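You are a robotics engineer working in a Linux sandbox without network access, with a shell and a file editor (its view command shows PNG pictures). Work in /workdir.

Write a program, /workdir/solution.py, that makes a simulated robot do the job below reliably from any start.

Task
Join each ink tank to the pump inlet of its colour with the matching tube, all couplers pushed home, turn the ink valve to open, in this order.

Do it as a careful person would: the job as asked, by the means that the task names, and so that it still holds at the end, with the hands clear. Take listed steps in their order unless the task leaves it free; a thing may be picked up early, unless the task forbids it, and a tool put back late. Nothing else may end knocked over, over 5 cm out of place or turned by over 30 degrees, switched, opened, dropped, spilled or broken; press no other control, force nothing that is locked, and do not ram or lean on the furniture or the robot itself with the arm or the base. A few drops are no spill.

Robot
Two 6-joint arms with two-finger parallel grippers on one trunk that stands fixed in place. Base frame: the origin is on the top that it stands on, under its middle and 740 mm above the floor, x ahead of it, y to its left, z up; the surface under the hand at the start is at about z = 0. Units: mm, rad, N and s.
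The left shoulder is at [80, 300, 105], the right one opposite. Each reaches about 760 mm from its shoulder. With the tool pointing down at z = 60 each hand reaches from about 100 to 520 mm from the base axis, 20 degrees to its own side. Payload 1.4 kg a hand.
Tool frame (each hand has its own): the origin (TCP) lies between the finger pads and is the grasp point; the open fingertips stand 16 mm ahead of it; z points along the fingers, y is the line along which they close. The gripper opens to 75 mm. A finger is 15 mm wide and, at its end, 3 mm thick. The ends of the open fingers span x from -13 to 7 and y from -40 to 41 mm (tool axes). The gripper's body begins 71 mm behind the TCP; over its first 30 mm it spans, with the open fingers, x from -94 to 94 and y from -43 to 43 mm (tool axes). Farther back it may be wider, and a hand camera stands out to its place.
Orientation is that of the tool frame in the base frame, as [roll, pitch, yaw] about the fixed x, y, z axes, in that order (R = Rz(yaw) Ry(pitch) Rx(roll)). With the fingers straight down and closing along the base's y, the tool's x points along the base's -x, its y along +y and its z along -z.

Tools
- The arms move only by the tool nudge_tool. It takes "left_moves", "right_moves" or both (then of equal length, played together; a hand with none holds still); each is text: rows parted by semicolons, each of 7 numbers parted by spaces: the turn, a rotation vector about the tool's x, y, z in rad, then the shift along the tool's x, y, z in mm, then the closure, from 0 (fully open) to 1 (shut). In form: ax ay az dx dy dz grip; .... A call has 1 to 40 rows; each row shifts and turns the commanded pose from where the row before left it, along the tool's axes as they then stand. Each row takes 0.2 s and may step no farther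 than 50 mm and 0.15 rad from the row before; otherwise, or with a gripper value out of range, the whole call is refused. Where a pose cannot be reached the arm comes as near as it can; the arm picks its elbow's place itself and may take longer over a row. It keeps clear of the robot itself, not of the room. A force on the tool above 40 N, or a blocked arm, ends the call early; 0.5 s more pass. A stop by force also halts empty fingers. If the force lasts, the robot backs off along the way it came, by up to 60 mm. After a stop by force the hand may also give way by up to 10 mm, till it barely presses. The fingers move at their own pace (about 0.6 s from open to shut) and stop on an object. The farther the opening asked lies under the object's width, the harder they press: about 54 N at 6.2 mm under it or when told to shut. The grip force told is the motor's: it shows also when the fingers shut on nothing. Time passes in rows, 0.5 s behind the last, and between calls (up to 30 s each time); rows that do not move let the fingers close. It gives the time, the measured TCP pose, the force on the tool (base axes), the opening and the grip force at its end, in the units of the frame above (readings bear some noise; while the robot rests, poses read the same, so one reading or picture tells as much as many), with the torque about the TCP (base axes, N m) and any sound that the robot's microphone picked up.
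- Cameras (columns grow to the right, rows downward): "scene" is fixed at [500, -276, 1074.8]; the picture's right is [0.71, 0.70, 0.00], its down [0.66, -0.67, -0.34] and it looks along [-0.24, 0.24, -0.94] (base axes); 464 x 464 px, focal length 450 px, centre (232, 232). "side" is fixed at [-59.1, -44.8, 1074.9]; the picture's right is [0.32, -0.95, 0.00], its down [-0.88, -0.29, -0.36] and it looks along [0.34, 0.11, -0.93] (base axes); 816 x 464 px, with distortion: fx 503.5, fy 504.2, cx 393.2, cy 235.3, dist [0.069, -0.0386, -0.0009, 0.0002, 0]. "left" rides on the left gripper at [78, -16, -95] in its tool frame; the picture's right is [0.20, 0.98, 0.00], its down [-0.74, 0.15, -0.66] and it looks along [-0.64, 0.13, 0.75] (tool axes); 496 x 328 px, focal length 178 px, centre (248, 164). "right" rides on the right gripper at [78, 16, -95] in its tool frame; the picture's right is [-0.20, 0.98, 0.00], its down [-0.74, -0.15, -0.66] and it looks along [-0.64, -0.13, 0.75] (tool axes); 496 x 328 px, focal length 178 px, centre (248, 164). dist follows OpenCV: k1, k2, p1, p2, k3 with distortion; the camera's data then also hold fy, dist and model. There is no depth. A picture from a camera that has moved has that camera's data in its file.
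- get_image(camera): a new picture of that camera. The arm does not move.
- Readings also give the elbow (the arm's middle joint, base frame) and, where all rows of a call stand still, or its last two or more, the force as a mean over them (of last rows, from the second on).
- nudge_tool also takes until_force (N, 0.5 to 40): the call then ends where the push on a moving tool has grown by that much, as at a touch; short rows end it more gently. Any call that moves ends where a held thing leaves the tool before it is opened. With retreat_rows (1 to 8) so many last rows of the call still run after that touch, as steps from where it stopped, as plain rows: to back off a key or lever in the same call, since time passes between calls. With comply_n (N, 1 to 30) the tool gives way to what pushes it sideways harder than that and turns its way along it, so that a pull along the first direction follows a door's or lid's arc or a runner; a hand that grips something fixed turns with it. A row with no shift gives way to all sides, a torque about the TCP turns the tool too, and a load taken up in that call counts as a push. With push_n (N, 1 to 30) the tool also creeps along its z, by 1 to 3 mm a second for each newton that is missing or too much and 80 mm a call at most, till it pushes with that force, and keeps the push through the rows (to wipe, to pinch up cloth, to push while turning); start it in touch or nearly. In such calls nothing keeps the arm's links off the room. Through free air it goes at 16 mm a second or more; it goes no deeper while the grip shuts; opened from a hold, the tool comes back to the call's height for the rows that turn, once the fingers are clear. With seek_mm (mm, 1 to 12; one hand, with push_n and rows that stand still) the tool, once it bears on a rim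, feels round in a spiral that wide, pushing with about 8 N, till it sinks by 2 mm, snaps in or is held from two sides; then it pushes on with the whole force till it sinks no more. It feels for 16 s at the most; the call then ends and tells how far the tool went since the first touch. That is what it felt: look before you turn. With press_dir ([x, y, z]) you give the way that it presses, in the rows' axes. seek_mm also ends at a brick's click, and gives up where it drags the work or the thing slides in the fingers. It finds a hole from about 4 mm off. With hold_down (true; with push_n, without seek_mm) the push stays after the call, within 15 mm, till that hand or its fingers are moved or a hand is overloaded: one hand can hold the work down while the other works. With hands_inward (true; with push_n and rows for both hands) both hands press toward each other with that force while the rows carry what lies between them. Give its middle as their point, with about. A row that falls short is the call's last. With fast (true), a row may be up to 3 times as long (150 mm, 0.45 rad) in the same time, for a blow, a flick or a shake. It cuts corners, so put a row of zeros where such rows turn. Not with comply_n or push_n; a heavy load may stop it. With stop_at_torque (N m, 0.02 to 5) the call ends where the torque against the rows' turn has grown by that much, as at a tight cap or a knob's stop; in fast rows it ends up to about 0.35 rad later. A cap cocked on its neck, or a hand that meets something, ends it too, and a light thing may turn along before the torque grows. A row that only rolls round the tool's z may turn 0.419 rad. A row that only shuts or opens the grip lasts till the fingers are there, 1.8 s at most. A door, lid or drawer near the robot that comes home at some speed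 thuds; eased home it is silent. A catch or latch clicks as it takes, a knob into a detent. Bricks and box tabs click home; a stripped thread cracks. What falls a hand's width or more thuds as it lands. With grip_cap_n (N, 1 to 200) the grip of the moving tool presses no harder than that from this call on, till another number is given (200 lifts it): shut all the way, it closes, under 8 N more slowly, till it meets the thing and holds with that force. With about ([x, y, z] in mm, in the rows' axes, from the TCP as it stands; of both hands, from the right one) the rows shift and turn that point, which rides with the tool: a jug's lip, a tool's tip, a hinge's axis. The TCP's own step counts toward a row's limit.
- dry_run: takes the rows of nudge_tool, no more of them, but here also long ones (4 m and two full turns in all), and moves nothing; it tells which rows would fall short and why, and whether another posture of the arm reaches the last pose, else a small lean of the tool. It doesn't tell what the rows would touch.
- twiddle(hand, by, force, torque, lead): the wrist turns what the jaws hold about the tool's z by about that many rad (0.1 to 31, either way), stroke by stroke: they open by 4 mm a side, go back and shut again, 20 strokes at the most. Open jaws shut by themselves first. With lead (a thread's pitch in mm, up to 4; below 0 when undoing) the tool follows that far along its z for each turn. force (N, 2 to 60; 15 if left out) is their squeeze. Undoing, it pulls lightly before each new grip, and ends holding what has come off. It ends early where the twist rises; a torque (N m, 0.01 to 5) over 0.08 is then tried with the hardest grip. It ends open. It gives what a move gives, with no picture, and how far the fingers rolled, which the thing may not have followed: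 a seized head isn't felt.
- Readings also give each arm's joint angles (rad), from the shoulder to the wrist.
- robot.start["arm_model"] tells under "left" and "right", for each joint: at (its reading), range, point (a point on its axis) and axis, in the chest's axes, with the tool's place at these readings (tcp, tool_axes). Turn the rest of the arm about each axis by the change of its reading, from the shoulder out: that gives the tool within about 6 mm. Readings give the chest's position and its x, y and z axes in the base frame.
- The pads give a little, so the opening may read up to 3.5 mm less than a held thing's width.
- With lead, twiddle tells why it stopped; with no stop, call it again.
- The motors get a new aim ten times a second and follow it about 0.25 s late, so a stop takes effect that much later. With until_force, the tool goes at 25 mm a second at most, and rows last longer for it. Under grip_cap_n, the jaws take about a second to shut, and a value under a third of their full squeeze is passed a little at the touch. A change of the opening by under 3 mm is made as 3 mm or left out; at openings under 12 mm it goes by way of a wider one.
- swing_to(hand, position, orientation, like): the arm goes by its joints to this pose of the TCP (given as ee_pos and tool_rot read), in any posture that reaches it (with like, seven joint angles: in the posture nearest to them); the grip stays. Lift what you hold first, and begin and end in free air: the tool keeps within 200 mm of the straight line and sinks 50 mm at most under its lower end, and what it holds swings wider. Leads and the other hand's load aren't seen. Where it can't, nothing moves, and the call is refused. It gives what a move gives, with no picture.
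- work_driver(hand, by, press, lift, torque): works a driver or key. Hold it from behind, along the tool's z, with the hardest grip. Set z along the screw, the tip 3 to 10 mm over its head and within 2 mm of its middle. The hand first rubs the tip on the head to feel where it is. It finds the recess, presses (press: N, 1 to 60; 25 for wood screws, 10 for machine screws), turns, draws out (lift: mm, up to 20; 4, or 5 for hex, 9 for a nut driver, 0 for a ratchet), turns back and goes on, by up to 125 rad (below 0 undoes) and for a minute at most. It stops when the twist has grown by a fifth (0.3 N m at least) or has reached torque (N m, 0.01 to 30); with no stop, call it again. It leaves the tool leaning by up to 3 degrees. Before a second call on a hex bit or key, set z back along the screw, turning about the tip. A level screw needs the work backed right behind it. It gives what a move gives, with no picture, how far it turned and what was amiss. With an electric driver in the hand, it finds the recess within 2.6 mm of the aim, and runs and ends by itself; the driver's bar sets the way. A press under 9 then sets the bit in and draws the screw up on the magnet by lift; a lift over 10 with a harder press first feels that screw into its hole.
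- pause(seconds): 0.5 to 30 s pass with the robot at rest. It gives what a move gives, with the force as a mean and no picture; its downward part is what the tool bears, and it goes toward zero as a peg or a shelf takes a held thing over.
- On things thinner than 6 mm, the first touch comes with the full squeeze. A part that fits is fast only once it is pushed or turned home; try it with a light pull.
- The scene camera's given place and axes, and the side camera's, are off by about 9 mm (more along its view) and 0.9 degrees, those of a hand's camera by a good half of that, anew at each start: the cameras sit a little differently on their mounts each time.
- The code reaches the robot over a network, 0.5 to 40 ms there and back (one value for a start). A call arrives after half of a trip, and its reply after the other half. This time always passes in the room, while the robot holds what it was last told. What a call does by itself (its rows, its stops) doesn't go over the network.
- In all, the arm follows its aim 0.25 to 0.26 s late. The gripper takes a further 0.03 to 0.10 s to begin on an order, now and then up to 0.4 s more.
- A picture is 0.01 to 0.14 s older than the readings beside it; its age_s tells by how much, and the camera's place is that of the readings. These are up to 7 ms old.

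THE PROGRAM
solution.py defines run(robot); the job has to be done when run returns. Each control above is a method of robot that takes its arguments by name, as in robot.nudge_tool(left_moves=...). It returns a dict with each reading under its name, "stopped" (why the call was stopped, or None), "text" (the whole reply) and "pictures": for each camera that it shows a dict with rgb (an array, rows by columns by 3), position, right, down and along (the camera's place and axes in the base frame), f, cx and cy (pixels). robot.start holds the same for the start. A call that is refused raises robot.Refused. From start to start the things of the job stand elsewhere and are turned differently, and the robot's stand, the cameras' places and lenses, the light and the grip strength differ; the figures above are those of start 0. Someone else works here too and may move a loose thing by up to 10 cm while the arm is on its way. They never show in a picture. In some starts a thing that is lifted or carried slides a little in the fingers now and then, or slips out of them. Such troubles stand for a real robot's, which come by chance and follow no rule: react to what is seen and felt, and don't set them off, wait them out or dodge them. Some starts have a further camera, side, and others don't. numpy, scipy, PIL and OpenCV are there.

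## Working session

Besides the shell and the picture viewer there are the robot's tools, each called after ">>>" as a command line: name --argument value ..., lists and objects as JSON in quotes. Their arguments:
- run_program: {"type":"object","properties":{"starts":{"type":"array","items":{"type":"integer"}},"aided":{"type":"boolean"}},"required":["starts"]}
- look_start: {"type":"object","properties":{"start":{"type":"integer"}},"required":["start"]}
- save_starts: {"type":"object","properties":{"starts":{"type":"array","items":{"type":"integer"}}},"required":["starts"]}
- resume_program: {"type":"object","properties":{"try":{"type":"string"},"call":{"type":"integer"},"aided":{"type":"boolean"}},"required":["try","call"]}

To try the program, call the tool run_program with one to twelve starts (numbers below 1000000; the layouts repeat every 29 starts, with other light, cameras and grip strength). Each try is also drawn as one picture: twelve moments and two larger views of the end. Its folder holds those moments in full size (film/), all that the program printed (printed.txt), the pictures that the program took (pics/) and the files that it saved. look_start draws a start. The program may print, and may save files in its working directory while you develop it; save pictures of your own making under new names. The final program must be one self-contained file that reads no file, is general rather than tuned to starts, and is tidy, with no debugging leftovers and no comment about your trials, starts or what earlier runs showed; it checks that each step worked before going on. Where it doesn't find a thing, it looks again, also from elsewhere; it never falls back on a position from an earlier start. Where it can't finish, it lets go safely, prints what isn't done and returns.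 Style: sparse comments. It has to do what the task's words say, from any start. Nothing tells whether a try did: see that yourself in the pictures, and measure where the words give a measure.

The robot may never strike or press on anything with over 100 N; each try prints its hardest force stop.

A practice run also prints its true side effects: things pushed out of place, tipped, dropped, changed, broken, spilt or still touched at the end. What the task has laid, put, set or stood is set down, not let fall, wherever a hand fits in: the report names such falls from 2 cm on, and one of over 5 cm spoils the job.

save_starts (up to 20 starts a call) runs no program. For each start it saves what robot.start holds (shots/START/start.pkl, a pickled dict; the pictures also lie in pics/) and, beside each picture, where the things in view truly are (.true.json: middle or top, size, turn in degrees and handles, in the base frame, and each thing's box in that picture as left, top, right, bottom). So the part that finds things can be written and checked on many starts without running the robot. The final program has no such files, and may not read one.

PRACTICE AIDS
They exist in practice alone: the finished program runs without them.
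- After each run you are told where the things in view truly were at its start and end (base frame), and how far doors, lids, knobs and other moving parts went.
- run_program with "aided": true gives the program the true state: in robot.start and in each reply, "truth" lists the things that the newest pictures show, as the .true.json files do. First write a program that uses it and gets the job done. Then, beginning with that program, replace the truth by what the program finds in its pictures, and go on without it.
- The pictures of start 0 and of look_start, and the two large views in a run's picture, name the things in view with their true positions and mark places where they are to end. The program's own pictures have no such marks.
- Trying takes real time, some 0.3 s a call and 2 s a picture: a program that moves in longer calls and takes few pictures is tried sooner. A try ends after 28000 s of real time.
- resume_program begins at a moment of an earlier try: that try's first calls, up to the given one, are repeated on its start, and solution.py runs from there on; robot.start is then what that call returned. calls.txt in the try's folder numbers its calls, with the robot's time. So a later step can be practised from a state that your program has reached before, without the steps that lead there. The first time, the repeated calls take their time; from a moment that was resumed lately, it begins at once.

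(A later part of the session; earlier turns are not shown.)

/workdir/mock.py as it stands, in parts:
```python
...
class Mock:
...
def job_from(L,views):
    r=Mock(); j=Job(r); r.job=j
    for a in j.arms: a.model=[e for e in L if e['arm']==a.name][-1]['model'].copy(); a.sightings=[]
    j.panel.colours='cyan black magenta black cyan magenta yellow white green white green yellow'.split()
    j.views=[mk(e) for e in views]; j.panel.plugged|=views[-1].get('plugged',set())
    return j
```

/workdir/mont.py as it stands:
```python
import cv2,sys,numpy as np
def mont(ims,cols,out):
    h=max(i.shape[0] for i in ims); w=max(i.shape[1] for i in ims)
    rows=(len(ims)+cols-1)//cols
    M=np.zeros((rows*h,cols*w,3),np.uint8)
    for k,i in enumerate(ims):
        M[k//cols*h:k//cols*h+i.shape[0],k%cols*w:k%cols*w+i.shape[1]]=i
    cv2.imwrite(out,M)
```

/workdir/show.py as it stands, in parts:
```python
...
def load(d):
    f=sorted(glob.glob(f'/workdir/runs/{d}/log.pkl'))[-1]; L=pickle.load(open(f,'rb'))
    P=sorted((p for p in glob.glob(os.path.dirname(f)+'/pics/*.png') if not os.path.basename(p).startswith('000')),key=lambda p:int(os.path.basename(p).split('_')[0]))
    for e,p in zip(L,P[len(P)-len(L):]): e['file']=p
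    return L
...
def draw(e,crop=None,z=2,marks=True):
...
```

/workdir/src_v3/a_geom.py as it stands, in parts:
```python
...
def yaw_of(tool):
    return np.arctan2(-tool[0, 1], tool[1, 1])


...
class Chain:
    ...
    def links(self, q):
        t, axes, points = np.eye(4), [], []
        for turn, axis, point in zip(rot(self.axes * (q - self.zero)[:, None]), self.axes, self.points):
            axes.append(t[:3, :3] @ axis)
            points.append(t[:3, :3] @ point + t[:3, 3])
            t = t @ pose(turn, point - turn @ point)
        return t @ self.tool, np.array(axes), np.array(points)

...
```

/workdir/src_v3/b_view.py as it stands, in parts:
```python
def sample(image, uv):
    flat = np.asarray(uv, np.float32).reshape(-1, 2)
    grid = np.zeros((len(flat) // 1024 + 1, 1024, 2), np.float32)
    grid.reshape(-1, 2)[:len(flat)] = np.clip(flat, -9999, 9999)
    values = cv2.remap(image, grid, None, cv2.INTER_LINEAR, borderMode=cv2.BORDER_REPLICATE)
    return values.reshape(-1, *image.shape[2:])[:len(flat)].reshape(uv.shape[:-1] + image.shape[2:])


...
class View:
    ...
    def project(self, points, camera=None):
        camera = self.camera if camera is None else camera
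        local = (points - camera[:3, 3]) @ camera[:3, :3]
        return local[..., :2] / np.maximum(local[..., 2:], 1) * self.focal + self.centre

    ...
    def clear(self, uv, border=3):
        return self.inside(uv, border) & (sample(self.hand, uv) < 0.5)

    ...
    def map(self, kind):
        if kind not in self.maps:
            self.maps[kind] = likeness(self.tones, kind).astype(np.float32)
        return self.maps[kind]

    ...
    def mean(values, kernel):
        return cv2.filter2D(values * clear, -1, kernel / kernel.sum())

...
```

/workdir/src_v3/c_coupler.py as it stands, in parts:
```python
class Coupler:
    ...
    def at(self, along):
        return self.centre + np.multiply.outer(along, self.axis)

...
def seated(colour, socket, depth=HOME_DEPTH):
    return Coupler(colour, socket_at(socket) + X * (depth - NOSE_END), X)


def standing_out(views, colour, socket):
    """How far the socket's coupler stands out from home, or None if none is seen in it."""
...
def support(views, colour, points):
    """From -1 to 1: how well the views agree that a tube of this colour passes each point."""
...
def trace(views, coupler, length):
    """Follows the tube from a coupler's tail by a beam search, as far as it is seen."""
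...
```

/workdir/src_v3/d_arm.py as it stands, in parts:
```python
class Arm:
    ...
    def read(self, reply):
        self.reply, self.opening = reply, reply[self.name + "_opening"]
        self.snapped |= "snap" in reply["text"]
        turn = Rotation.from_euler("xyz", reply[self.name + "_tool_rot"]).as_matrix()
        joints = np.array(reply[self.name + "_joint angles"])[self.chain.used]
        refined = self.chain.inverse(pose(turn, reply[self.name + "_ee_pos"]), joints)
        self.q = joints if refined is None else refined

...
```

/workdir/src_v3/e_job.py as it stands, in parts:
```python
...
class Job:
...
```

View /workdir/v/a.png

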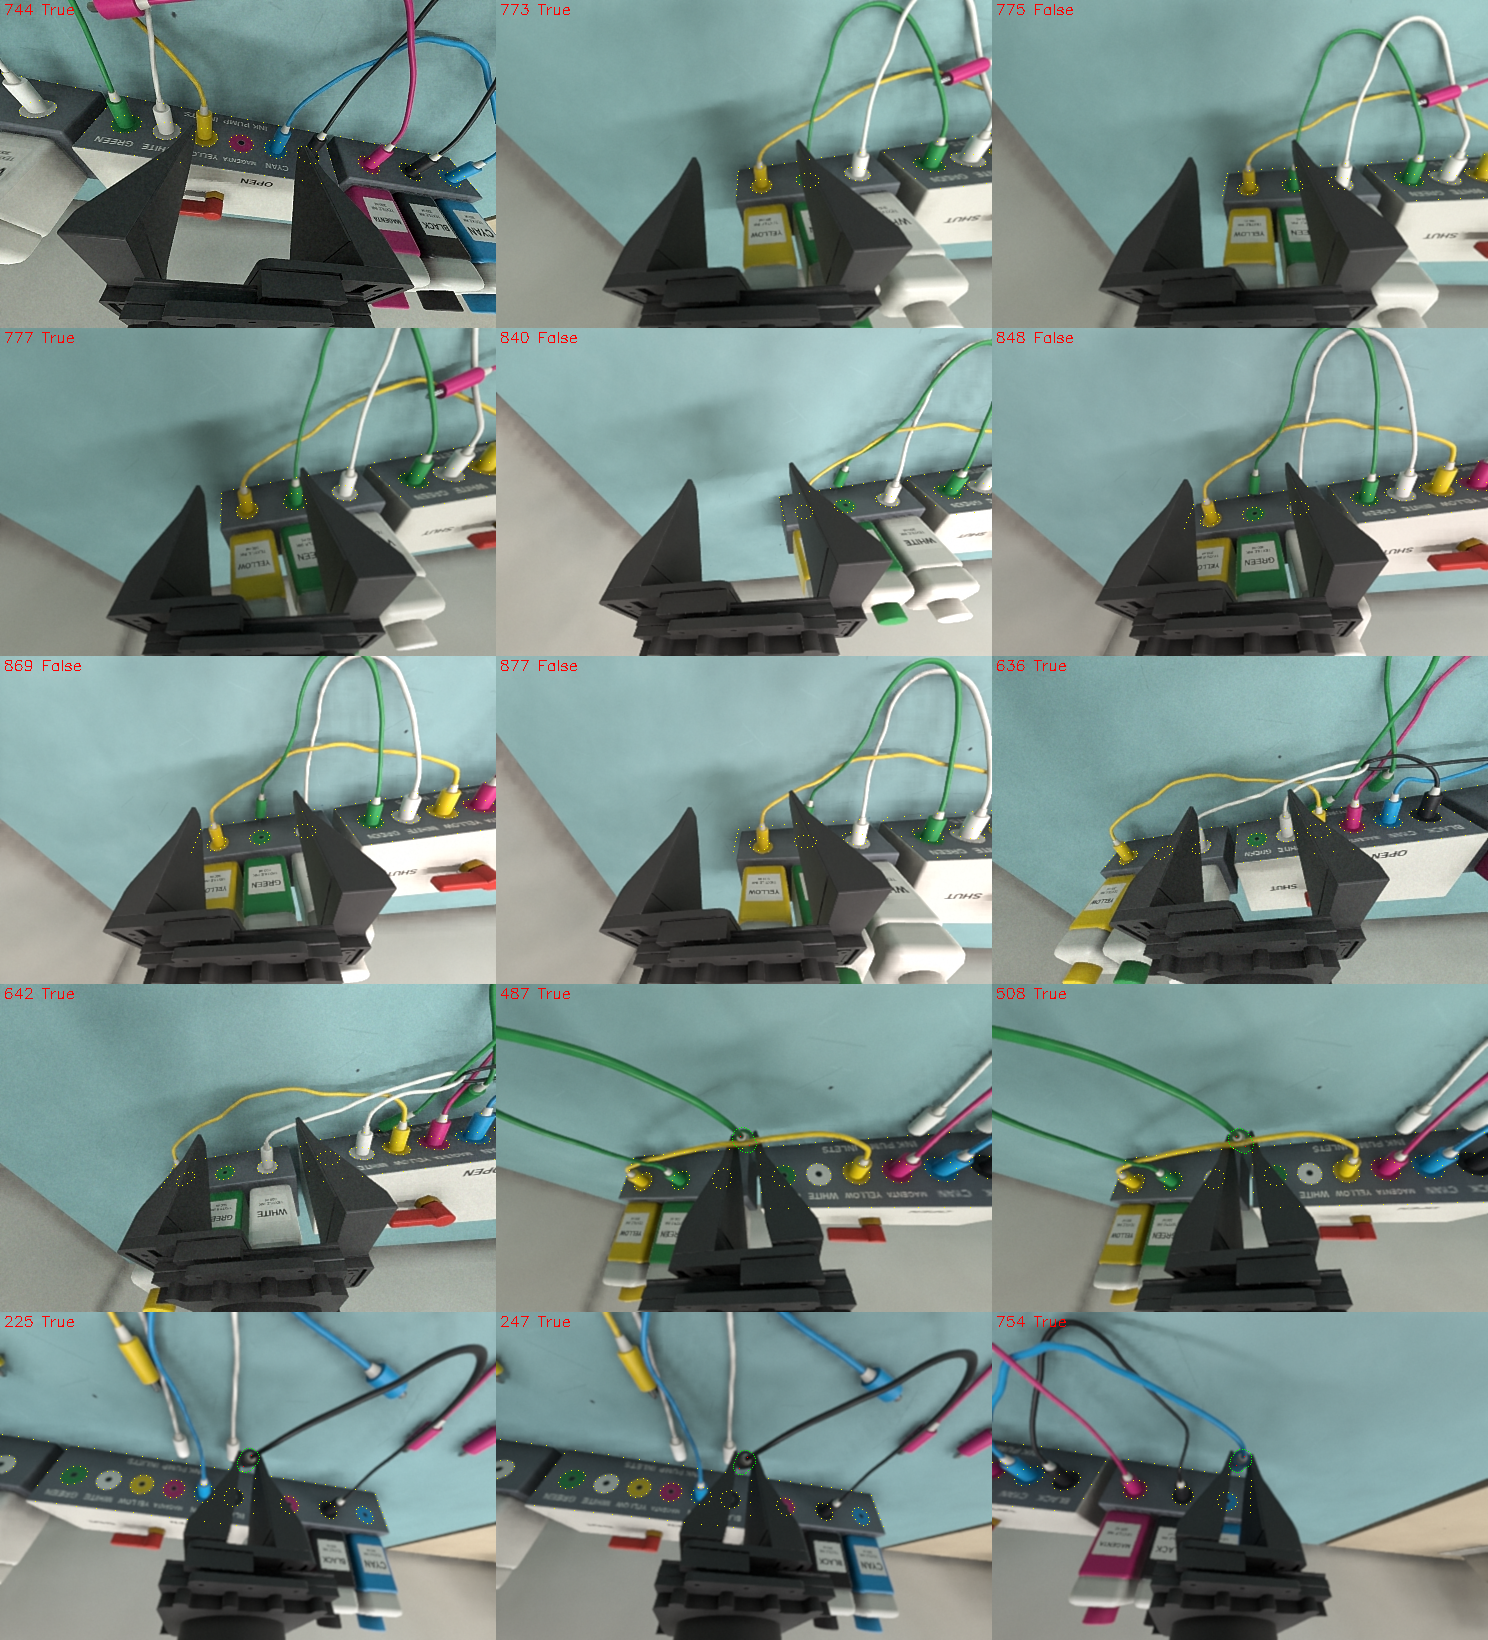

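```bash
cd /workdir; awk -F'[][]' '$2>=501 && $2<=534' runs/026_start4/out.txt | cut -c1-170;  awk -F'[][]' '$2>=742 && $2<=771' runs/026_start3/out.txt | cut -c1-170; echo; grep -h -B3 -A3 "STOP.*row 3.*40 N" runs/026_start[36]/out.txt | cut -c1-170; cat runs/026_start*/out.txt | grep -v "^left" | grep SNAP | awk '{k=FILENAME} {print}' | awk '$3>12{print $3}' | sort | uniq -c
```

```text
[501] STEP plug right green [-146.2 -288.1    7.6] yaw -72 pit -0.1 q 3.00 to -240.0 (0.735, 0) None t 663.7
[503]    refit green [-145.9 -292.     6.3] yaw -73 pit 1.2 q 0.89
[503]   pre 45 green [-146.4 -288.4    8. ] yaw -73 pit 0.4 q 3.89 0.31 [ 0.7  1.8 -0.1]
[505]    refit green [-146.8 -290.     7.4] yaw -74 pit 0.3 q 0.86
[505]   pre 20 green [-147.  -288.4    7.9] yaw -73 pit 0.7 q 4.75 0.09 [0.6 1.  0.8]
[506]   at [-0.1  0.2  0.2  0.1 -0.2 -0.1] [0.4, 0.5, 0.2]
[507]   closed 13.4 [-0.1  0.3 -0.2  0.1 -0.1 -0.2]
[510]   held green [-5.3  0.  15.7] yaw 180 pit 41.3 q 0.00 -> green [-7.4 -0.2 18.7] yaw -180 pit 41.5 q 0.70 13.4
[514]    touch [0. 0.] [ 0.4 -1.4] [-0.6 -0.2 -0.8]
[515]     push 5 [4.5 0.1 3.6] [-4.  -0.6  0.1  0.  -0.1  0. ] 
[516]     push 11 [6.  0.  3.9] [-12.5  -1.2   0.6   0.   -0.1   0. ] 
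[517]     seen [ 3.8 -0.1  2.8]
[518]     push 16 [6.2 0.3 3.1] [-18.5   0.9   3.4  -0.   -0.2  -0. ] 
[519]     push 20 [7.2 0.4 1.6] [-18.7  -0.6   2.9   0.   -0.2   0. ] 
[520]     push 23 [ 8.8  0.6 -0.9] [-16.1  -1.    2.6   0.   -0.    0. ] 
[521]     push 26 [11.4  0.5 -3.9] [-18.7  -0.6   4.1   0.   -0.    0. ] 
[522]     push 26 [13.5  0.7 -6.8] [-18.9   1.3   1.7   0.   -0.2  -0.1] 
[523]     push 26 [ 18.    0.5 -10.8] [-15.8  -0.7   0.8  -0.   -0.2   0. ] 
[524]     push 28 [ 22.2   0.4 -12.7] [-20.4   0.7   5.3   0.1   0.   -0. ] 
[525]     push 12 [ 15.8   0.8 -15.1] [-23.1  -2.   -0.6   0.1  -2.5   0.4] 
[526]     push 0 [ 12.9   0.2 -16.2] [ 0.1 -1.4  1.1  0.1 -0.2  0.1] 
[531]   at [-0.9  0.6  1.1  0.1 -0.   0.2] [0.0, 0.4, 1.7]
[534] TROUBLE the right hand does not hold the coupler
[742]   seat 0 cyan -0.5 0
[742]   seat 1 black -1.75 0
[742]   seat 2 magenta -0.75 0
[742]   seat 3 black -1.5 0
[742]   seat 4 cyan -1.5 0
[748]   seat 5 magenta None 3
[755]   seat 6 yellow 3.25 3
[758]   at [-2.3 -3.1 -1.7 -0.5  0.1  0.1] [-0.2, 0.2, 1.9]
[759]   at [-1.1 -1.6 -2.4 -0.5  0.5  0.1] [-0.8, -1.5, 0.0]
[761]     push 16 [12.  -1.9  0.6] [-13.4   1.6   6.1  -0.1   0.2  -0.1] 
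[762]     push 20 [13.1 -2.7  0.6] [-20.2   0.9   6.5  -0.1   0.1  -0.1] 
[763]     push 23 [13.4 -2.9  0.8] [-21.3   2.4   6.9  -0.1   0.2  -0.2] 
[764]     push 26 [13.3 -3.1  0.8] [-23.4   1.3  10.8   0.    0.4  -0.1] 
[765]     push 26 [13.2 -3.2  0.6] [-23.    3.    9.1  -0.1   0.3  -0.2] 
[766]     push 26 [13.  -3.1  0.3] [-24.3  -1.9   8.5   0.1   0.3   0.1] 
[767]     push 28 [13.4 -3.4  0.5] [-28.3   0.8  12.8  -0.    0.5  -0.1] 
[768]     push 12 [11.9 -1.4  1.1] [-12.7  -0.4   0.1  -0.   -0.    0. ] 
[769]     push 0 [ 9.8  0.4 -0.5] [ 0.2 -0.6 -0.2 -0.   0.   0.1] 
[771]   seat 7 white -1.0 0
[771]   seat 8 green -1.5 0
[771]   seat 9 white 0.0 0
[771]   seat 10 green -1.25 0

[72]     push 11 [5.5 0.2 3.7] [-13.3   0.6   3.7  -0.   -0.   -0.1] 
[73]     seen [ 4.5 -0.5  2. ]
[74]     push 16 [10.6  0.9  1.1] [-7.  -0.2 -1.6 -0.   0.1  0. ] 
[75]    STOP stopped in row 3 (left hand): the force on the tool passed its limit at 40 N (the readings are from after the stop); the commanded pose is now the measured o
[77]   held cyan [-5.8  0.5 15.7] yaw 180 pit 41.6 q 0.79 -> cyan [-5.7  0.6 15.5] yaw 180 pit 41.6 q 0.89 13.5
[81]    touch [0. 0.] [ 0.9 -0.2] [ 2.3  0.3 -0.3]
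[82]     push 5 [5.3 1.3 1.9] [-3.  -0.1 -0.5 -0.   0.  -0. ] 
--
[42]     push 11 [10.1  0.3  1.1] [-9.2 -2.2 -2.4  0.  -0.1  0.1] 
[43]     seen [ 8.5  0.4 -0.5]
[44]     push 16 [12.1 -0.3  0.9] [-16.2   0.    2.9   0.   -0.   -0. ] 
[45]    STOP stopped in row 3 (right hand): the force on the tool passed its limit at 40 N (the readings are from after the stop); the commanded pose is now the measured 
[47]   held yellow [-5.3  0.  15.7] yaw -180 pit 41.7 q 0.89 -> yellow [-4.8  0.  15.3] yaw -180 pit 42.6 q 0.84 13.2
[51]    touch [0. 0.] [-0.9 -1.5] [1.9 0.7 0.5]
[52]     push 5 [ 5.  -0.3  0.2] [-2.5  0.6 -0.8 -0.   0.  -0. ] 
     11 16
     71 20
      4 23
      6 26
```

```bash
cd /workdir; python3 - <<'E'
from show import *
L=load('026_start1')
ims=[draw(e,None,1) for e in L[:12]]
mont(ims,3,'v/a.png')
for e in L[:12]: print(e['n'],e['arm'],e['tracked'],e['camera'][:3,3],e['mount'][:3,3])
E
```

```text
2 right True [-212.4 -336.3  228.6] [ 73.2  13.3 -94.8]
4 right True [-253.5 -256.3  184.9] [ 73.2  13.3 -94.8]
6 right True [-213.2 -197.2  225.6] [ 73.2  13.3 -94.8]
8 right True [-251.6 -131.7  126.8] [ 73.2  13.3 -94.8]
10 right True [-218.6  -54.8  231.6] [ 73.2  13.3 -94.8]
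12 right True [-247.5  -88.   210.5] [ 73.2  13.3 -94.8]
15 left True [-224.4  369.3  241. ] [  79.3  -14.3 -102.4]
17 left True [-272.6  287.8  191.9] [  79.3  -14.3 -102.4]
19 left True [-226.1  222.   239.6] [  79.3  -14.3 -102.4]
21 left True [-264.   159.8  125.5] [  79.3  -14.3 -102.4]
23 left True [-226.2   73.9  238.8] [  79.3  -14.3 -102.4]
25 left True [-261.4  103.4  213.1] [  79.3  -14.3 -102.4]
```

View /workdir/v/a.png

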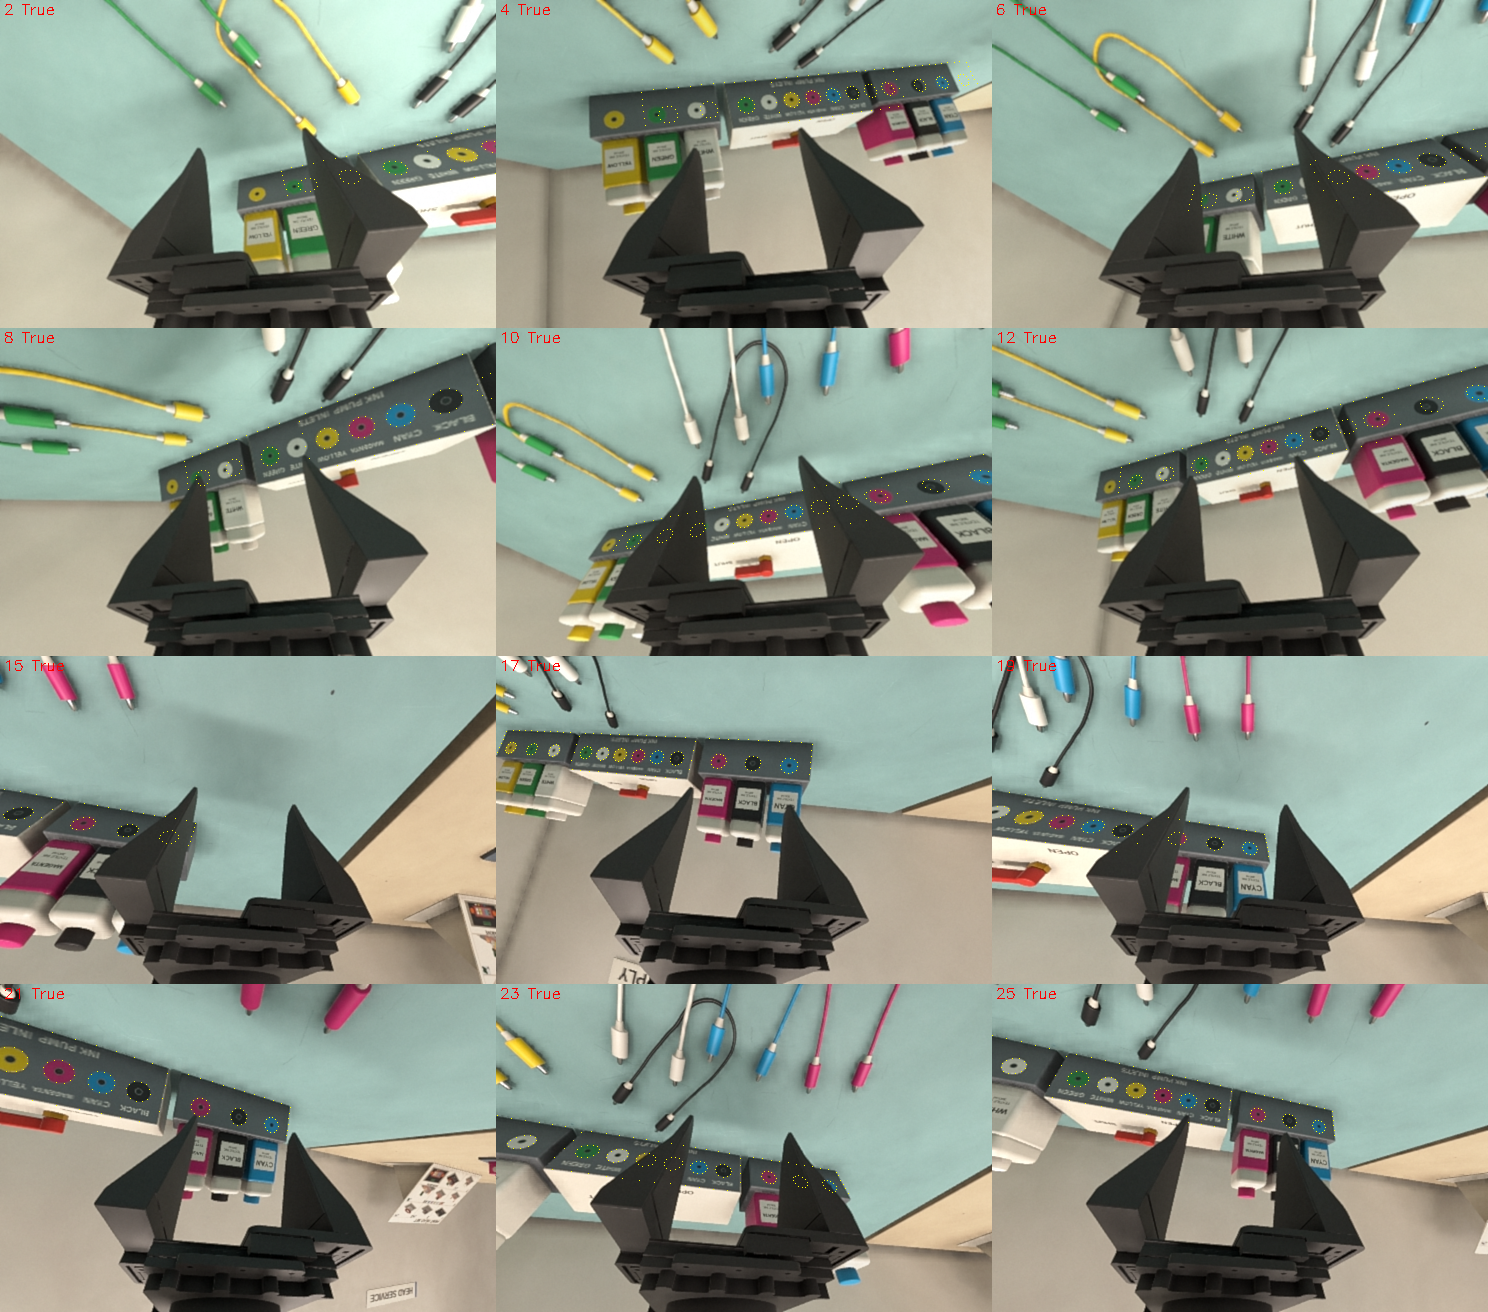

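```bash
cd /workdir; cat > sc3.py <<'E'
from mock import *
from scipy.optimize import minimize
r=Mock(); j=Job(r); r.job=j; a=j.arms[0]
D=pickle.load(open('runs/027_start0/selfc.pkl','rb'))
Q=np.array([d[0] for d in D]); bad=np.array(['short' in d[1] for d in D])
K=[a.chain.links(q) for q in Q]; T=np.array([k[0] for k in K]); PT=np.array([k[2] for k in K])
def seg(p,a,b):
    d=b-a; s=np.clip(((p-a)*d).sum(-1)/(d*d).sum(-1),0,1); return np.linalg.norm(p-a-s[...,None]*d,axis=-1)
def model(x,n):
    H=x[:3*n].reshape(n,3); P=np.einsum('nij,kj->nki',T[:,:3,:3],H)+T[:,None,:3,3]
    d=np.minimum(seg(P,np.array([60,300,0.]),PT[:,None,1]),seg(P,PT[:,None,1],PT[:,None,2]))
    return (d-x[3*n:]).min(1)
for H,R in (([(89,-17,-116),(62,-31,-156),(-32,-8,-76),(0,0,0)],[68,72,115,80]),([(89,-17,-116),(0,0,-160),(-60,0,-76),(60,0,-76),(0,0,0)],[68,100,85,85,80]),([(80,-17,-116),(0,0,-130),(-50,0,-76)],[68,100,95])):
    n=len(R); x0=np.r_[np.ravel(H),R].astype(float)
    f=lambda x:np.logaddexp(0,model(x,n)*np.where(bad,1,-1)/2).sum()+2e-4*((x-x0)**2).sum()
    o=minimize(f,x0,method='BFGS',options=dict(maxiter=200)); m=model(o.x,n); print(round(o.fun),o.x.round(),((m<0)!=bad).sum(),np.sort(m[bad])[-6:],np.sort(m[~bad])[:4])
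    for i in np.argsort(-m*bad)[:3]: print('   ',T[i,:3,3],np.degrees(yaw_of(T[i])).round(),np.degrees(Q[i]).round(),D[i][1][:150])
E
python3 sc3.py; cat > st.py <<'E'
from mock import *
import re
for run in ['026_start0','026_start2','026_start3','026_start4','026_start5','024_start7']:
    L=load(run); n=int(re.search(r'\[(\d+)\]   seat 0',open(f'runs/{run}/out.txt').read()).group(1))
    V=[e for e in L if e['n']<=n][-8:]; j=job_from(L,V); print(run,n)
    row=[]
    for s,c in enumerate(j.panel.colours):
        h=seated(c,s); tr=trace(j.views,h,40)
        body=np.mean([sample(v.map(c),v.project(h.at(np.array([-12.,-8])))).mean() for v in j.views if v.clear(v.project(h.at(-10))) and np.linalg.norm(v.camera[:3,3]-h.centre)<330] or [np.nan])
        row.append(f'{c[:2]} {len(tr)} {support(j.views,c,h.at(np.array([-26.,-30,-34]))).mean():.2f} b{body:.1f} {standing_out(j.views,c,s)}')
    print('  '+' | '.join(row))
E
python3 st.py
```

```text
98 [  85.  -19. -113.   56.  -28. -151.  -35.   -3. -103.  -10.  -30.   -1.   62.   71.  120.   66.] 20 [ 3.3  7.7  9.1 14.5 23.8 29.7] [-31.3 -20.3 -10.2  -7.7]
    [145.3 509.2  12. ] 30.0 [-80. -21. 151.  25.  63. -44.] left hand would fall short: row 11, 12 (row 11: the arm would meet the robot's body; short by 3.0 mm and 0.0 rad; another posture of the arm reaches t
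    [242.3 225.1  12. ] -1.0 [ 31. -37. 159.  25. 107.  25.] left hand would fall short: row 6 (row 6: the arm would meet the robot's body; short by 14.0 mm and 0.035 rad; no clear posture reaches the last pose 
    [184.6 177.9  12. ] -5.0 [ 62. -36. 158.  37. 120.  51.] left hand would fall short: row 6 (row 6: the arm would meet the robot's body; short by 6.0 mm and 0.017 rad; no clear posture reaches the last pose f
91 [  88.  -20. -116.   25.  -15. -149.  -37.   -7.  -77.   47.   -9.  -84.   -1.  -39.    0.   61.   95.  115.   55.   56.] 23 [ 3.7  6.2  7.9  8.  15.4 28.6] [-30.8 -14.2 -11.8  -6.2]
    [145.3 509.2  12. ] 30.0 [-80. -21. 151.  25.  63. -44.] left hand would fall short: row 11, 12 (row 11: the arm would meet the robot's body; short by 3.0 mm and 0.0 rad; another posture of the arm reaches t
    [184.6 177.9  12. ] -5.0 [ 62. -36. 158.  37. 120.  51.] left hand would fall short: row 6 (row 6: the arm would meet the robot's body; short by 6.0 mm and 0.017 rad; no clear posture reaches the last pose f
    [157.9 374.3  12. ] 97.0 [-44. -30. 152.  53.  97.  52.] left hand would fall short: row 12 (row 12: the arm would meet the robot's body; short by 3.0 mm and 0.035 rad; no clear posture reaches the last pose
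104 [  67.  -21. -132.    7.   -7. -137.  -35.   -7.  -71.   75.   98.  116.] 25 [ 7.5  7.8  7.8 11.1 12.3 35.9] [-23.3 -21.9 -10.7 -10.3]
    [145.3 509.2  12. ] 30.0 [-80. -21. 151.  25.  63. -44.] left hand would fall short: row 11, 12 (row 11: the arm would meet the robot's body; short by 3.0 mm and 0.0 rad; another posture of the arm reaches t
    [140.7 526.9  12. ] 63.0 [-74. -30. 160.   8.  82.  -8.] left hand would fall short: row 11, 12 (row 11: the arm would meet the robot's body; short by 11.0 mm and 0.035 rad; no clear posture reaches the last
    [184.6 177.9  12. ] -5.0 [ 62. -36. 158.  37. 120.  51.] left hand would fall short: row 6 (row 6: the arm would meet the robot's body; short by 6.0 mm and 0.017 rad; no clear posture reaches the last pose f
026_start0 634
  cy 6 0.48 b0.6 -1.5 | bl 6 -0.45 b0.5 -1.75 | ma 6 0.77 b0.6 -1.25 | bl 6 -0.01 b0.7 -2.5 | cy 6 0.52 b0.7 -0.75 | ma 6 0.29 b0.8 0.25 | ye 6 0.77 b0.6 -1.0 | wh 6 0.64 b1.0 0.25 | gr 1 -0.80 b0.0 None | wh 6 -0.73 b1.0 None | gr 1 -0.68 b0.0 None | ye 6 -0.20 b0.9 0.25
026_start2 509
  cy 6 0.44 b0.5 -1.25 | bl 6 0.47 b0.5 -1.25 | ma 6 0.75 b0.5 -1.75 | bl 6 0.50 b0.5 -1.5 | cy 6 0.64 b0.5 -1.0 | ma 6 0.71 b0.5 -1.0 | ye 6 0.73 b0.6 -1.5 | wh 6 0.74 b1.0 -1.5 | gr 6 0.78 b0.6 -1.5 | wh 6 0.77 b1.0 -0.75 | gr 6 0.65 b0.6 -1.5 | ye 6 -0.04 b0.9 -0.75
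026_start3 742
  cy 6 0.53 b0.8 -0.5 | bl 6 0.39 b0.6 -1.75 | ma 6 -0.01 b0.8 -0.75 | bl 6 0.54 b0.5 -1.5 | cy 6 0.71 b0.5 -1.5 | ma 1 -0.78 b0.0 None | ye 6 -0.01 b1.0 3.0 | wh 6 0.75 b1.0 -1.0 | gr 6 0.80 b0.5 -1.5 | wh 6 0.79 b1.0 0.0 | gr 6 0.69 b0.5 -1.25 | ye 6 -0.54 b1.0 None
026_start4 846
  cy 6 0.29 b0.5 -1.0 | bl 2 0.37 b0.6 -1.0 | ma 6 0.75 b0.5 -1.25 | bl 6 0.39 b0.3 -1.75 | cy 6 0.71 b0.4 -1.5 | ma 6 0.77 b0.5 -2.0 | ye 6 0.71 b0.7 -1.5 | wh 6 0.63 b1.0 -1.25 | gr 6 0.46 b0.6 -1.4 | wh 6 0.56 b1.0 -1.5 | gr 1 -0.30 b0.0 None | ye 6 -0.47 b1.0 None
026_start5 638
  cy 6 0.14 b0.5 -1.0 | bl 6 0.42 b0.5 -1.75 | ma 6 0.78 b0.7 -0.25 | bl 6 0.60 b0.5 -1.75 | cy 6 0.68 b0.5 -1.25 | ma 6 0.74 b0.6 -1.0 | ye 6 0.75 b0.6 -1.5 | wh 6 0.75 b1.0 -1.25 | gr 6 0.79 b0.5 -1.75 | wh 6 0.72 b1.0 0.0 | gr 6 0.36 b0.6 -2.0 | ye 6 0.01 b0.6 -1.5
024_start7 524
  cy 6 0.50 b0.5 -1.5 | bl 6 0.33 b0.5 -1.75 | ma 6 0.02 b0.6 -1.25 | bl 3 -0.44 b0.8 -0.75 | cy 6 0.44 b0.5 -0.5 | ma 6 0.77 b0.6 -1.75 | ye 6 0.76 b0.7 -1.0 | wh 6 0.75 b1.0 -1.5 | gr 6 0.80 b0.6 -1.5 | wh 6 0.78 b1.0 -0.5 | gr 6 0.54 b0.6 -2.0 | ye 6 0.28 b0.9 -0.75
```

```bash
cd /workdir; wc -l src/*; cat build.sh; cat src/a_geom.py
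```

```text
  227 src/a_geom.py
  280 src/b_view.py
  414 src/c_coupler.py
  230 src/d_arm.py
  545 src/e_job.py
 1696 total
#!/bin/bash
# build.sh [final | experiment.py]
cd /workdir
if [ "$1" = final ]; then cat src/*.py | grep -v '#dbg$' > solution.py; else cat src/*.py dev.py $1 > solution.py; fi
python3 -m py_compile solution.py && wc -l solution.py
"""Joins six ink tanks to the pump inlets with their tubes, then opens the ink valve.

Poses are 4x4 matrices in mm. Work is planned in the panel frame: its origin is on
the table under the middle of the pump's face, x goes into the face, y left, z up.
"""
import itertools
from collections import Counter, namedtuple

import cv2
import numpy as np
from scipy.optimize import least_squares, linear_sum_assignment
from scipy.spatial.transform import Rotation

COLOURS = ("black", "cyan", "magenta", "yellow", "white", "green")
SIDES = {"left": 1, "right": -1}
X, Y, Z = np.eye(3)

SOCKET_Y = np.array([300, 240, 180, 100, 60, 20, -20, -60, -100, -180, -240, -300.0])
INLETS, OUTLETS = (3, 4, 5, 6, 7, 8), (0, 1, 2, 9, 10, 11)
SOCKET_Z, RING_R, FOOT = 44.8, 13.5, 1.2
PUMP_HALF, PUMP_TOP = 128.5, 83.2
RACK_IN, RACK_OUT, RACK_TOP = 146.0, 332.8, 67.2

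# A coupler, along its axis from the middle of its body.
BODY_R, BODY_HALF, NOSE_END, TAIL_END, TAIL_R = 7.5, 14.0, 25.0, -22.0, 4.0
HOME_DEPTH, TUBE_LENGTH, TUBE_R = 11.0, 330.0, 3.0

# The valve's lever, and its bearing from the hub when open.
HUB, LEVER_REACH, LEVER_OPEN = np.array([54.0, 0, 104.5]), 37.0, -np.pi
FURNITURE = [((0, -RACK_OUT, 0), (200, RACK_OUT, PUMP_TOP)), ((-900, -900, -99), (900, 900, -6)),
             ((7.5, RACK_IN, 0), (200, RACK_OUT, 185)), ((7.5, -RACK_OUT, 0), (200, -RACK_IN, 185))]

# The hand, in the tool frame.
FULL_OPENING, GRASP_OPENING = 75.0, 26.0
FINGERTIP = np.array([2.5, 1.65, 16.0])
FINGER_FRONT = 6.0
FINGER = np.array([[3, 0, 17], [3, 3.5, 17], [-4, 0, 16], [6, 7, -4], [4, 26, -42],
                   [2, 29, -68], [2, 0, -68], [-50, 0, -62.0]])
GRIPPER_BODY = np.array(list(itertools.product((-94, 2), (-46, 46), (-66, -101))), float)
# A finger's sections: z, the x of its front edge, its thickness.
FINGER_SECTIONS = np.array([(-58, -94, 27), (-46, -66, 26), (-35, -44, 22), (-24, -33, 17), (-8, -22, 9), (16, -4, 3)]).T

# The arms: friction (rad) and stiffness (N mm/rad) of the joints, and how far their model may be off.
DEAD_BAND = np.array([3.0, 6.0, 7.0, 6.5, 4.5, 4.5]) / 1000
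STIFFNESS = np.array([80, 80, 80, 10, 10, 10]) * 1000.0
BENDING, LEAST_ELBOW = 0.2, 0.6
MODEL_SPREAD = np.array([1.2, 1.2, 1.2, 0.007, 0.007, 0.007])
# Joint offsets; the panel's x, y and yaw; shift and turn of the hand.
MODEL_PRIOR = np.array([0.02, 0.02, 0.02, 0.04, 0.04, 0.06, 60, 300, 0.1, 1, 1, 1, 0.008, 0.008, 0.008])

PANEL_GUESS_X = 435.0
TRAVEL_X, TRAVEL_Z, CARRY_X, CARRY_Z = -110.0, 105.0, -80.0, 55.0
# Places to look from, for the left arm: x, y, z, yaw, lean.
FIRST_LOOKS = ((-145, 330, 140, 0, 0), (-145, 200, 170, -0.35, 0.7), (-145, 180, 140, 0, 0),
               (-145, 140, 110, 0.2, 0.73), (-145, 30, 140, 0, 0), (-145, 60, 170, 0, 0.5))
TABLE_LOOKS = ((-145, 370, 140), (-85, 260, 140), (-145, 150, 140), (-85, 50, 140))
SURVEY_SHIFTS = ((0, 0), (50, -45), (-30, 40), (100, 60))


class Trouble(Exception):
    pass


class Stopped(Trouble):
    pass


def rot(vector):
    return Rotation.from_rotvec(vector).as_matrix()


def rotvec(matrix):
    return Rotation.from_matrix(matrix).as_rotvec()


def unit(v):
    return v / (np.linalg.norm(v, axis=-1, keepdims=True) + 1e-12)


def pose(rotation=np.eye(3), position=(0, 0, 0)):
    t = np.eye(4)
    t[:3, :3], t[:3, 3] = rotation, position
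    return t


def inv(t):
    return pose(t[:3, :3].T, -t[:3, :3].T @ t[:3, 3])


def carry(t, points):
    return np.asarray(points, float) @ t[:3, :3].T + t[:3, 3]


def nudged(t, step):
    return pose(rot(step[3:6]) @ t[:3, :3], t[:3, 3] + step[:3])


def shifted(t, shift):
    return pose(t[:3, :3], t[:3, 3] + shift)


def difference(a, b):
    return np.r_[a[:3, 3] - b[:3, 3], rotvec(a[:3, :3] @ b[:3, :3].T)]


def between(a, b, count):
    change = difference(b, a)
    return [nudged(a, change * (k + 1) / count) for k in range(count)]


def camera_pose(picture):
    axes = np.c_[picture["right"], picture["down"], picture["along"]]
    return pose(Rotation.from_matrix(axes).as_matrix(), picture["position"])


def tool_pose(position, yaw=0.0, lean=0.0):
    """Fingers down, then leant so that they point ahead along the yaw."""
    return pose(rot(Z * yaw) @ rot(-Y * lean) @ np.diag([-1.0, 1, -1]), position)


def yaw_of(tool):
    return np.arctan2(-tool[0, 1], tool[1, 1])


def heading(yaw, pitch=0.0):
    return np.array([np.cos(yaw) * np.cos(pitch), np.sin(yaw) * np.cos(pitch), np.sin(pitch)])


def bearing_of(v):
    """The yaw of a direction, from -270 to 90 degrees."""
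    return np.arctan2(v[0], -v[1]) - np.pi / 2


def socket_at(index):
    return np.array([0, SOCKET_Y[index], SOCKET_Z])


def softened(residual, scale):
    return np.sign(residual) * scale * np.sqrt(np.log1p((residual / scale) ** 2))


def lattice(*ranges):
    return np.stack(np.meshgrid(*ranges, indexing="ij"), -1).astype(float)


def hand_points():
    """The outside of the hand in the tool frame, with all that the fingers sweep as they close on a coupler."""
    levels, fronts, thicknesses = FINGER_SECTIONS
    points = []
    for z in (16, 12, 7, 1, -6, -13, -20, -27, -34, -40, -46, -52, -58):
        front, thick = np.interp(z, levels, fronts), np.interp(z, levels, thicknesses)
        for x in np.linspace(front, 4, int((4 - front) / 8) + 2):
            outer = GRASP_OPENING / 2 + thick * np.interp(x, (front, front / 2), (0.5, 1))
            points += [(x, side * y, z) for side in (1, -1) for y in (outer, *np.arange(8, min(outer, 16), 6))]
    body = lattice(np.linspace(-92, 4, 9), np.linspace(-46, 46, 9), (-71,))
    camera = lattice((70, 82, 94), np.linspace(-38, 38, 7), (-76, -101))
    wrist = lattice((-80, -45, 0, 45), (-46, 0, 46), (-110, -145, -190))
    return np.vstack([points] + [part.reshape(-1, 3) for part in (body, camera, wrist)])


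HAND = hand_points()


class Panel:
    """What is known about the sockets."""

    def __init__(self):
        self.colours, self.plugged = ["any"] * len(SOCKET_Y), set()

    def free(self, colour):
        return [i for i, c in enumerate(self.colours) if c == colour and i not in self.plugged]

    def clearance(self, tool):
        """Least distance from the hand to the table, the pump, the tanks and the plugged couplers."""
        boxes = FURNITURE + [(socket_at(i) - (38, 8, 8), socket_at(i) + 8) for i in self.plugged]
        low, high = np.array(boxes).transpose(1, 0, 2)
        points = carry(tool, HAND)[:, None]
        return np.maximum(low - points, points - high).max(-1).min()

    def hidden(self, points, eye):
        """Which points of the face the plugged couplers hide from the eye."""
        if not self.plugged:
            return np.zeros(len(points), bool)
        depths = np.arange(-1.0, -40, -6)[:, None, None]
        passing = points + (eye - points) * depths / eye[0]
        sockets = np.array([socket_at(i) for i in self.plugged])
        return (np.linalg.norm((passing[:, :, None] - sockets)[..., 1:], axis=-1) < BODY_R + 2).any((0, 2))


class Chain:
    """Kinematics of one arm in the base frame."""

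    def __init__(self, model, chest):
        self.used = [i for i, axis in enumerate(model["axis"]) if any(axis)]
        self.zero = np.array(model["at"])[self.used]
        self.low, self.high = np.array(model["range"])[self.used].T
        self.axes = unit(np.array(model["axis"], float)[self.used]) @ chest[:3, :3].T
        self.points = carry(chest, np.array(model["point"])[self.used])
        axes = Rotation.from_matrix(np.array(model["tool_axes"]).T).as_matrix()
        self.tool = chest @ pose(axes, model["tcp"])

    def links(self, q):
        t, axes, points = np.eye(4), [], []
        for turn, axis, point in zip(rot(self.axes * (q - self.zero)[:, None]), self.axes, self.points):
            axes.append(t[:3, :3] @ axis)
            points.append(t[:3, :3] @ point + t[:3, 3])
            t = t @ pose(turn, point - turn @ point)
        return t @ self.tool, np.array(axes), np.array(points)

    def forward(self, q):
        return self.links(q)[0]

    def jacobian(self, q):
        t, axes, points = self.links(q)
        return np.r_[np.cross(axes, t[:3, 3] - points).T, axes.T]

    def inverse(self, target, q, margin=-0.1):
        """Joint angles near q that reach the target inside the limits, or None."""
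        for _ in range(30):
            error = difference(target, self.forward(q))
            if np.abs(error * [1, 1, 1, 200, 200, 200]).max() < 0.01:
                return q if np.all((q > self.low + margin) & (q < self.high - margin)) else None
            step = np.linalg.lstsq(self.jacobian(q), error, rcond=None)[0]
            q = q + step * min(1, 0.4 / np.abs(step).max())
        return None
```

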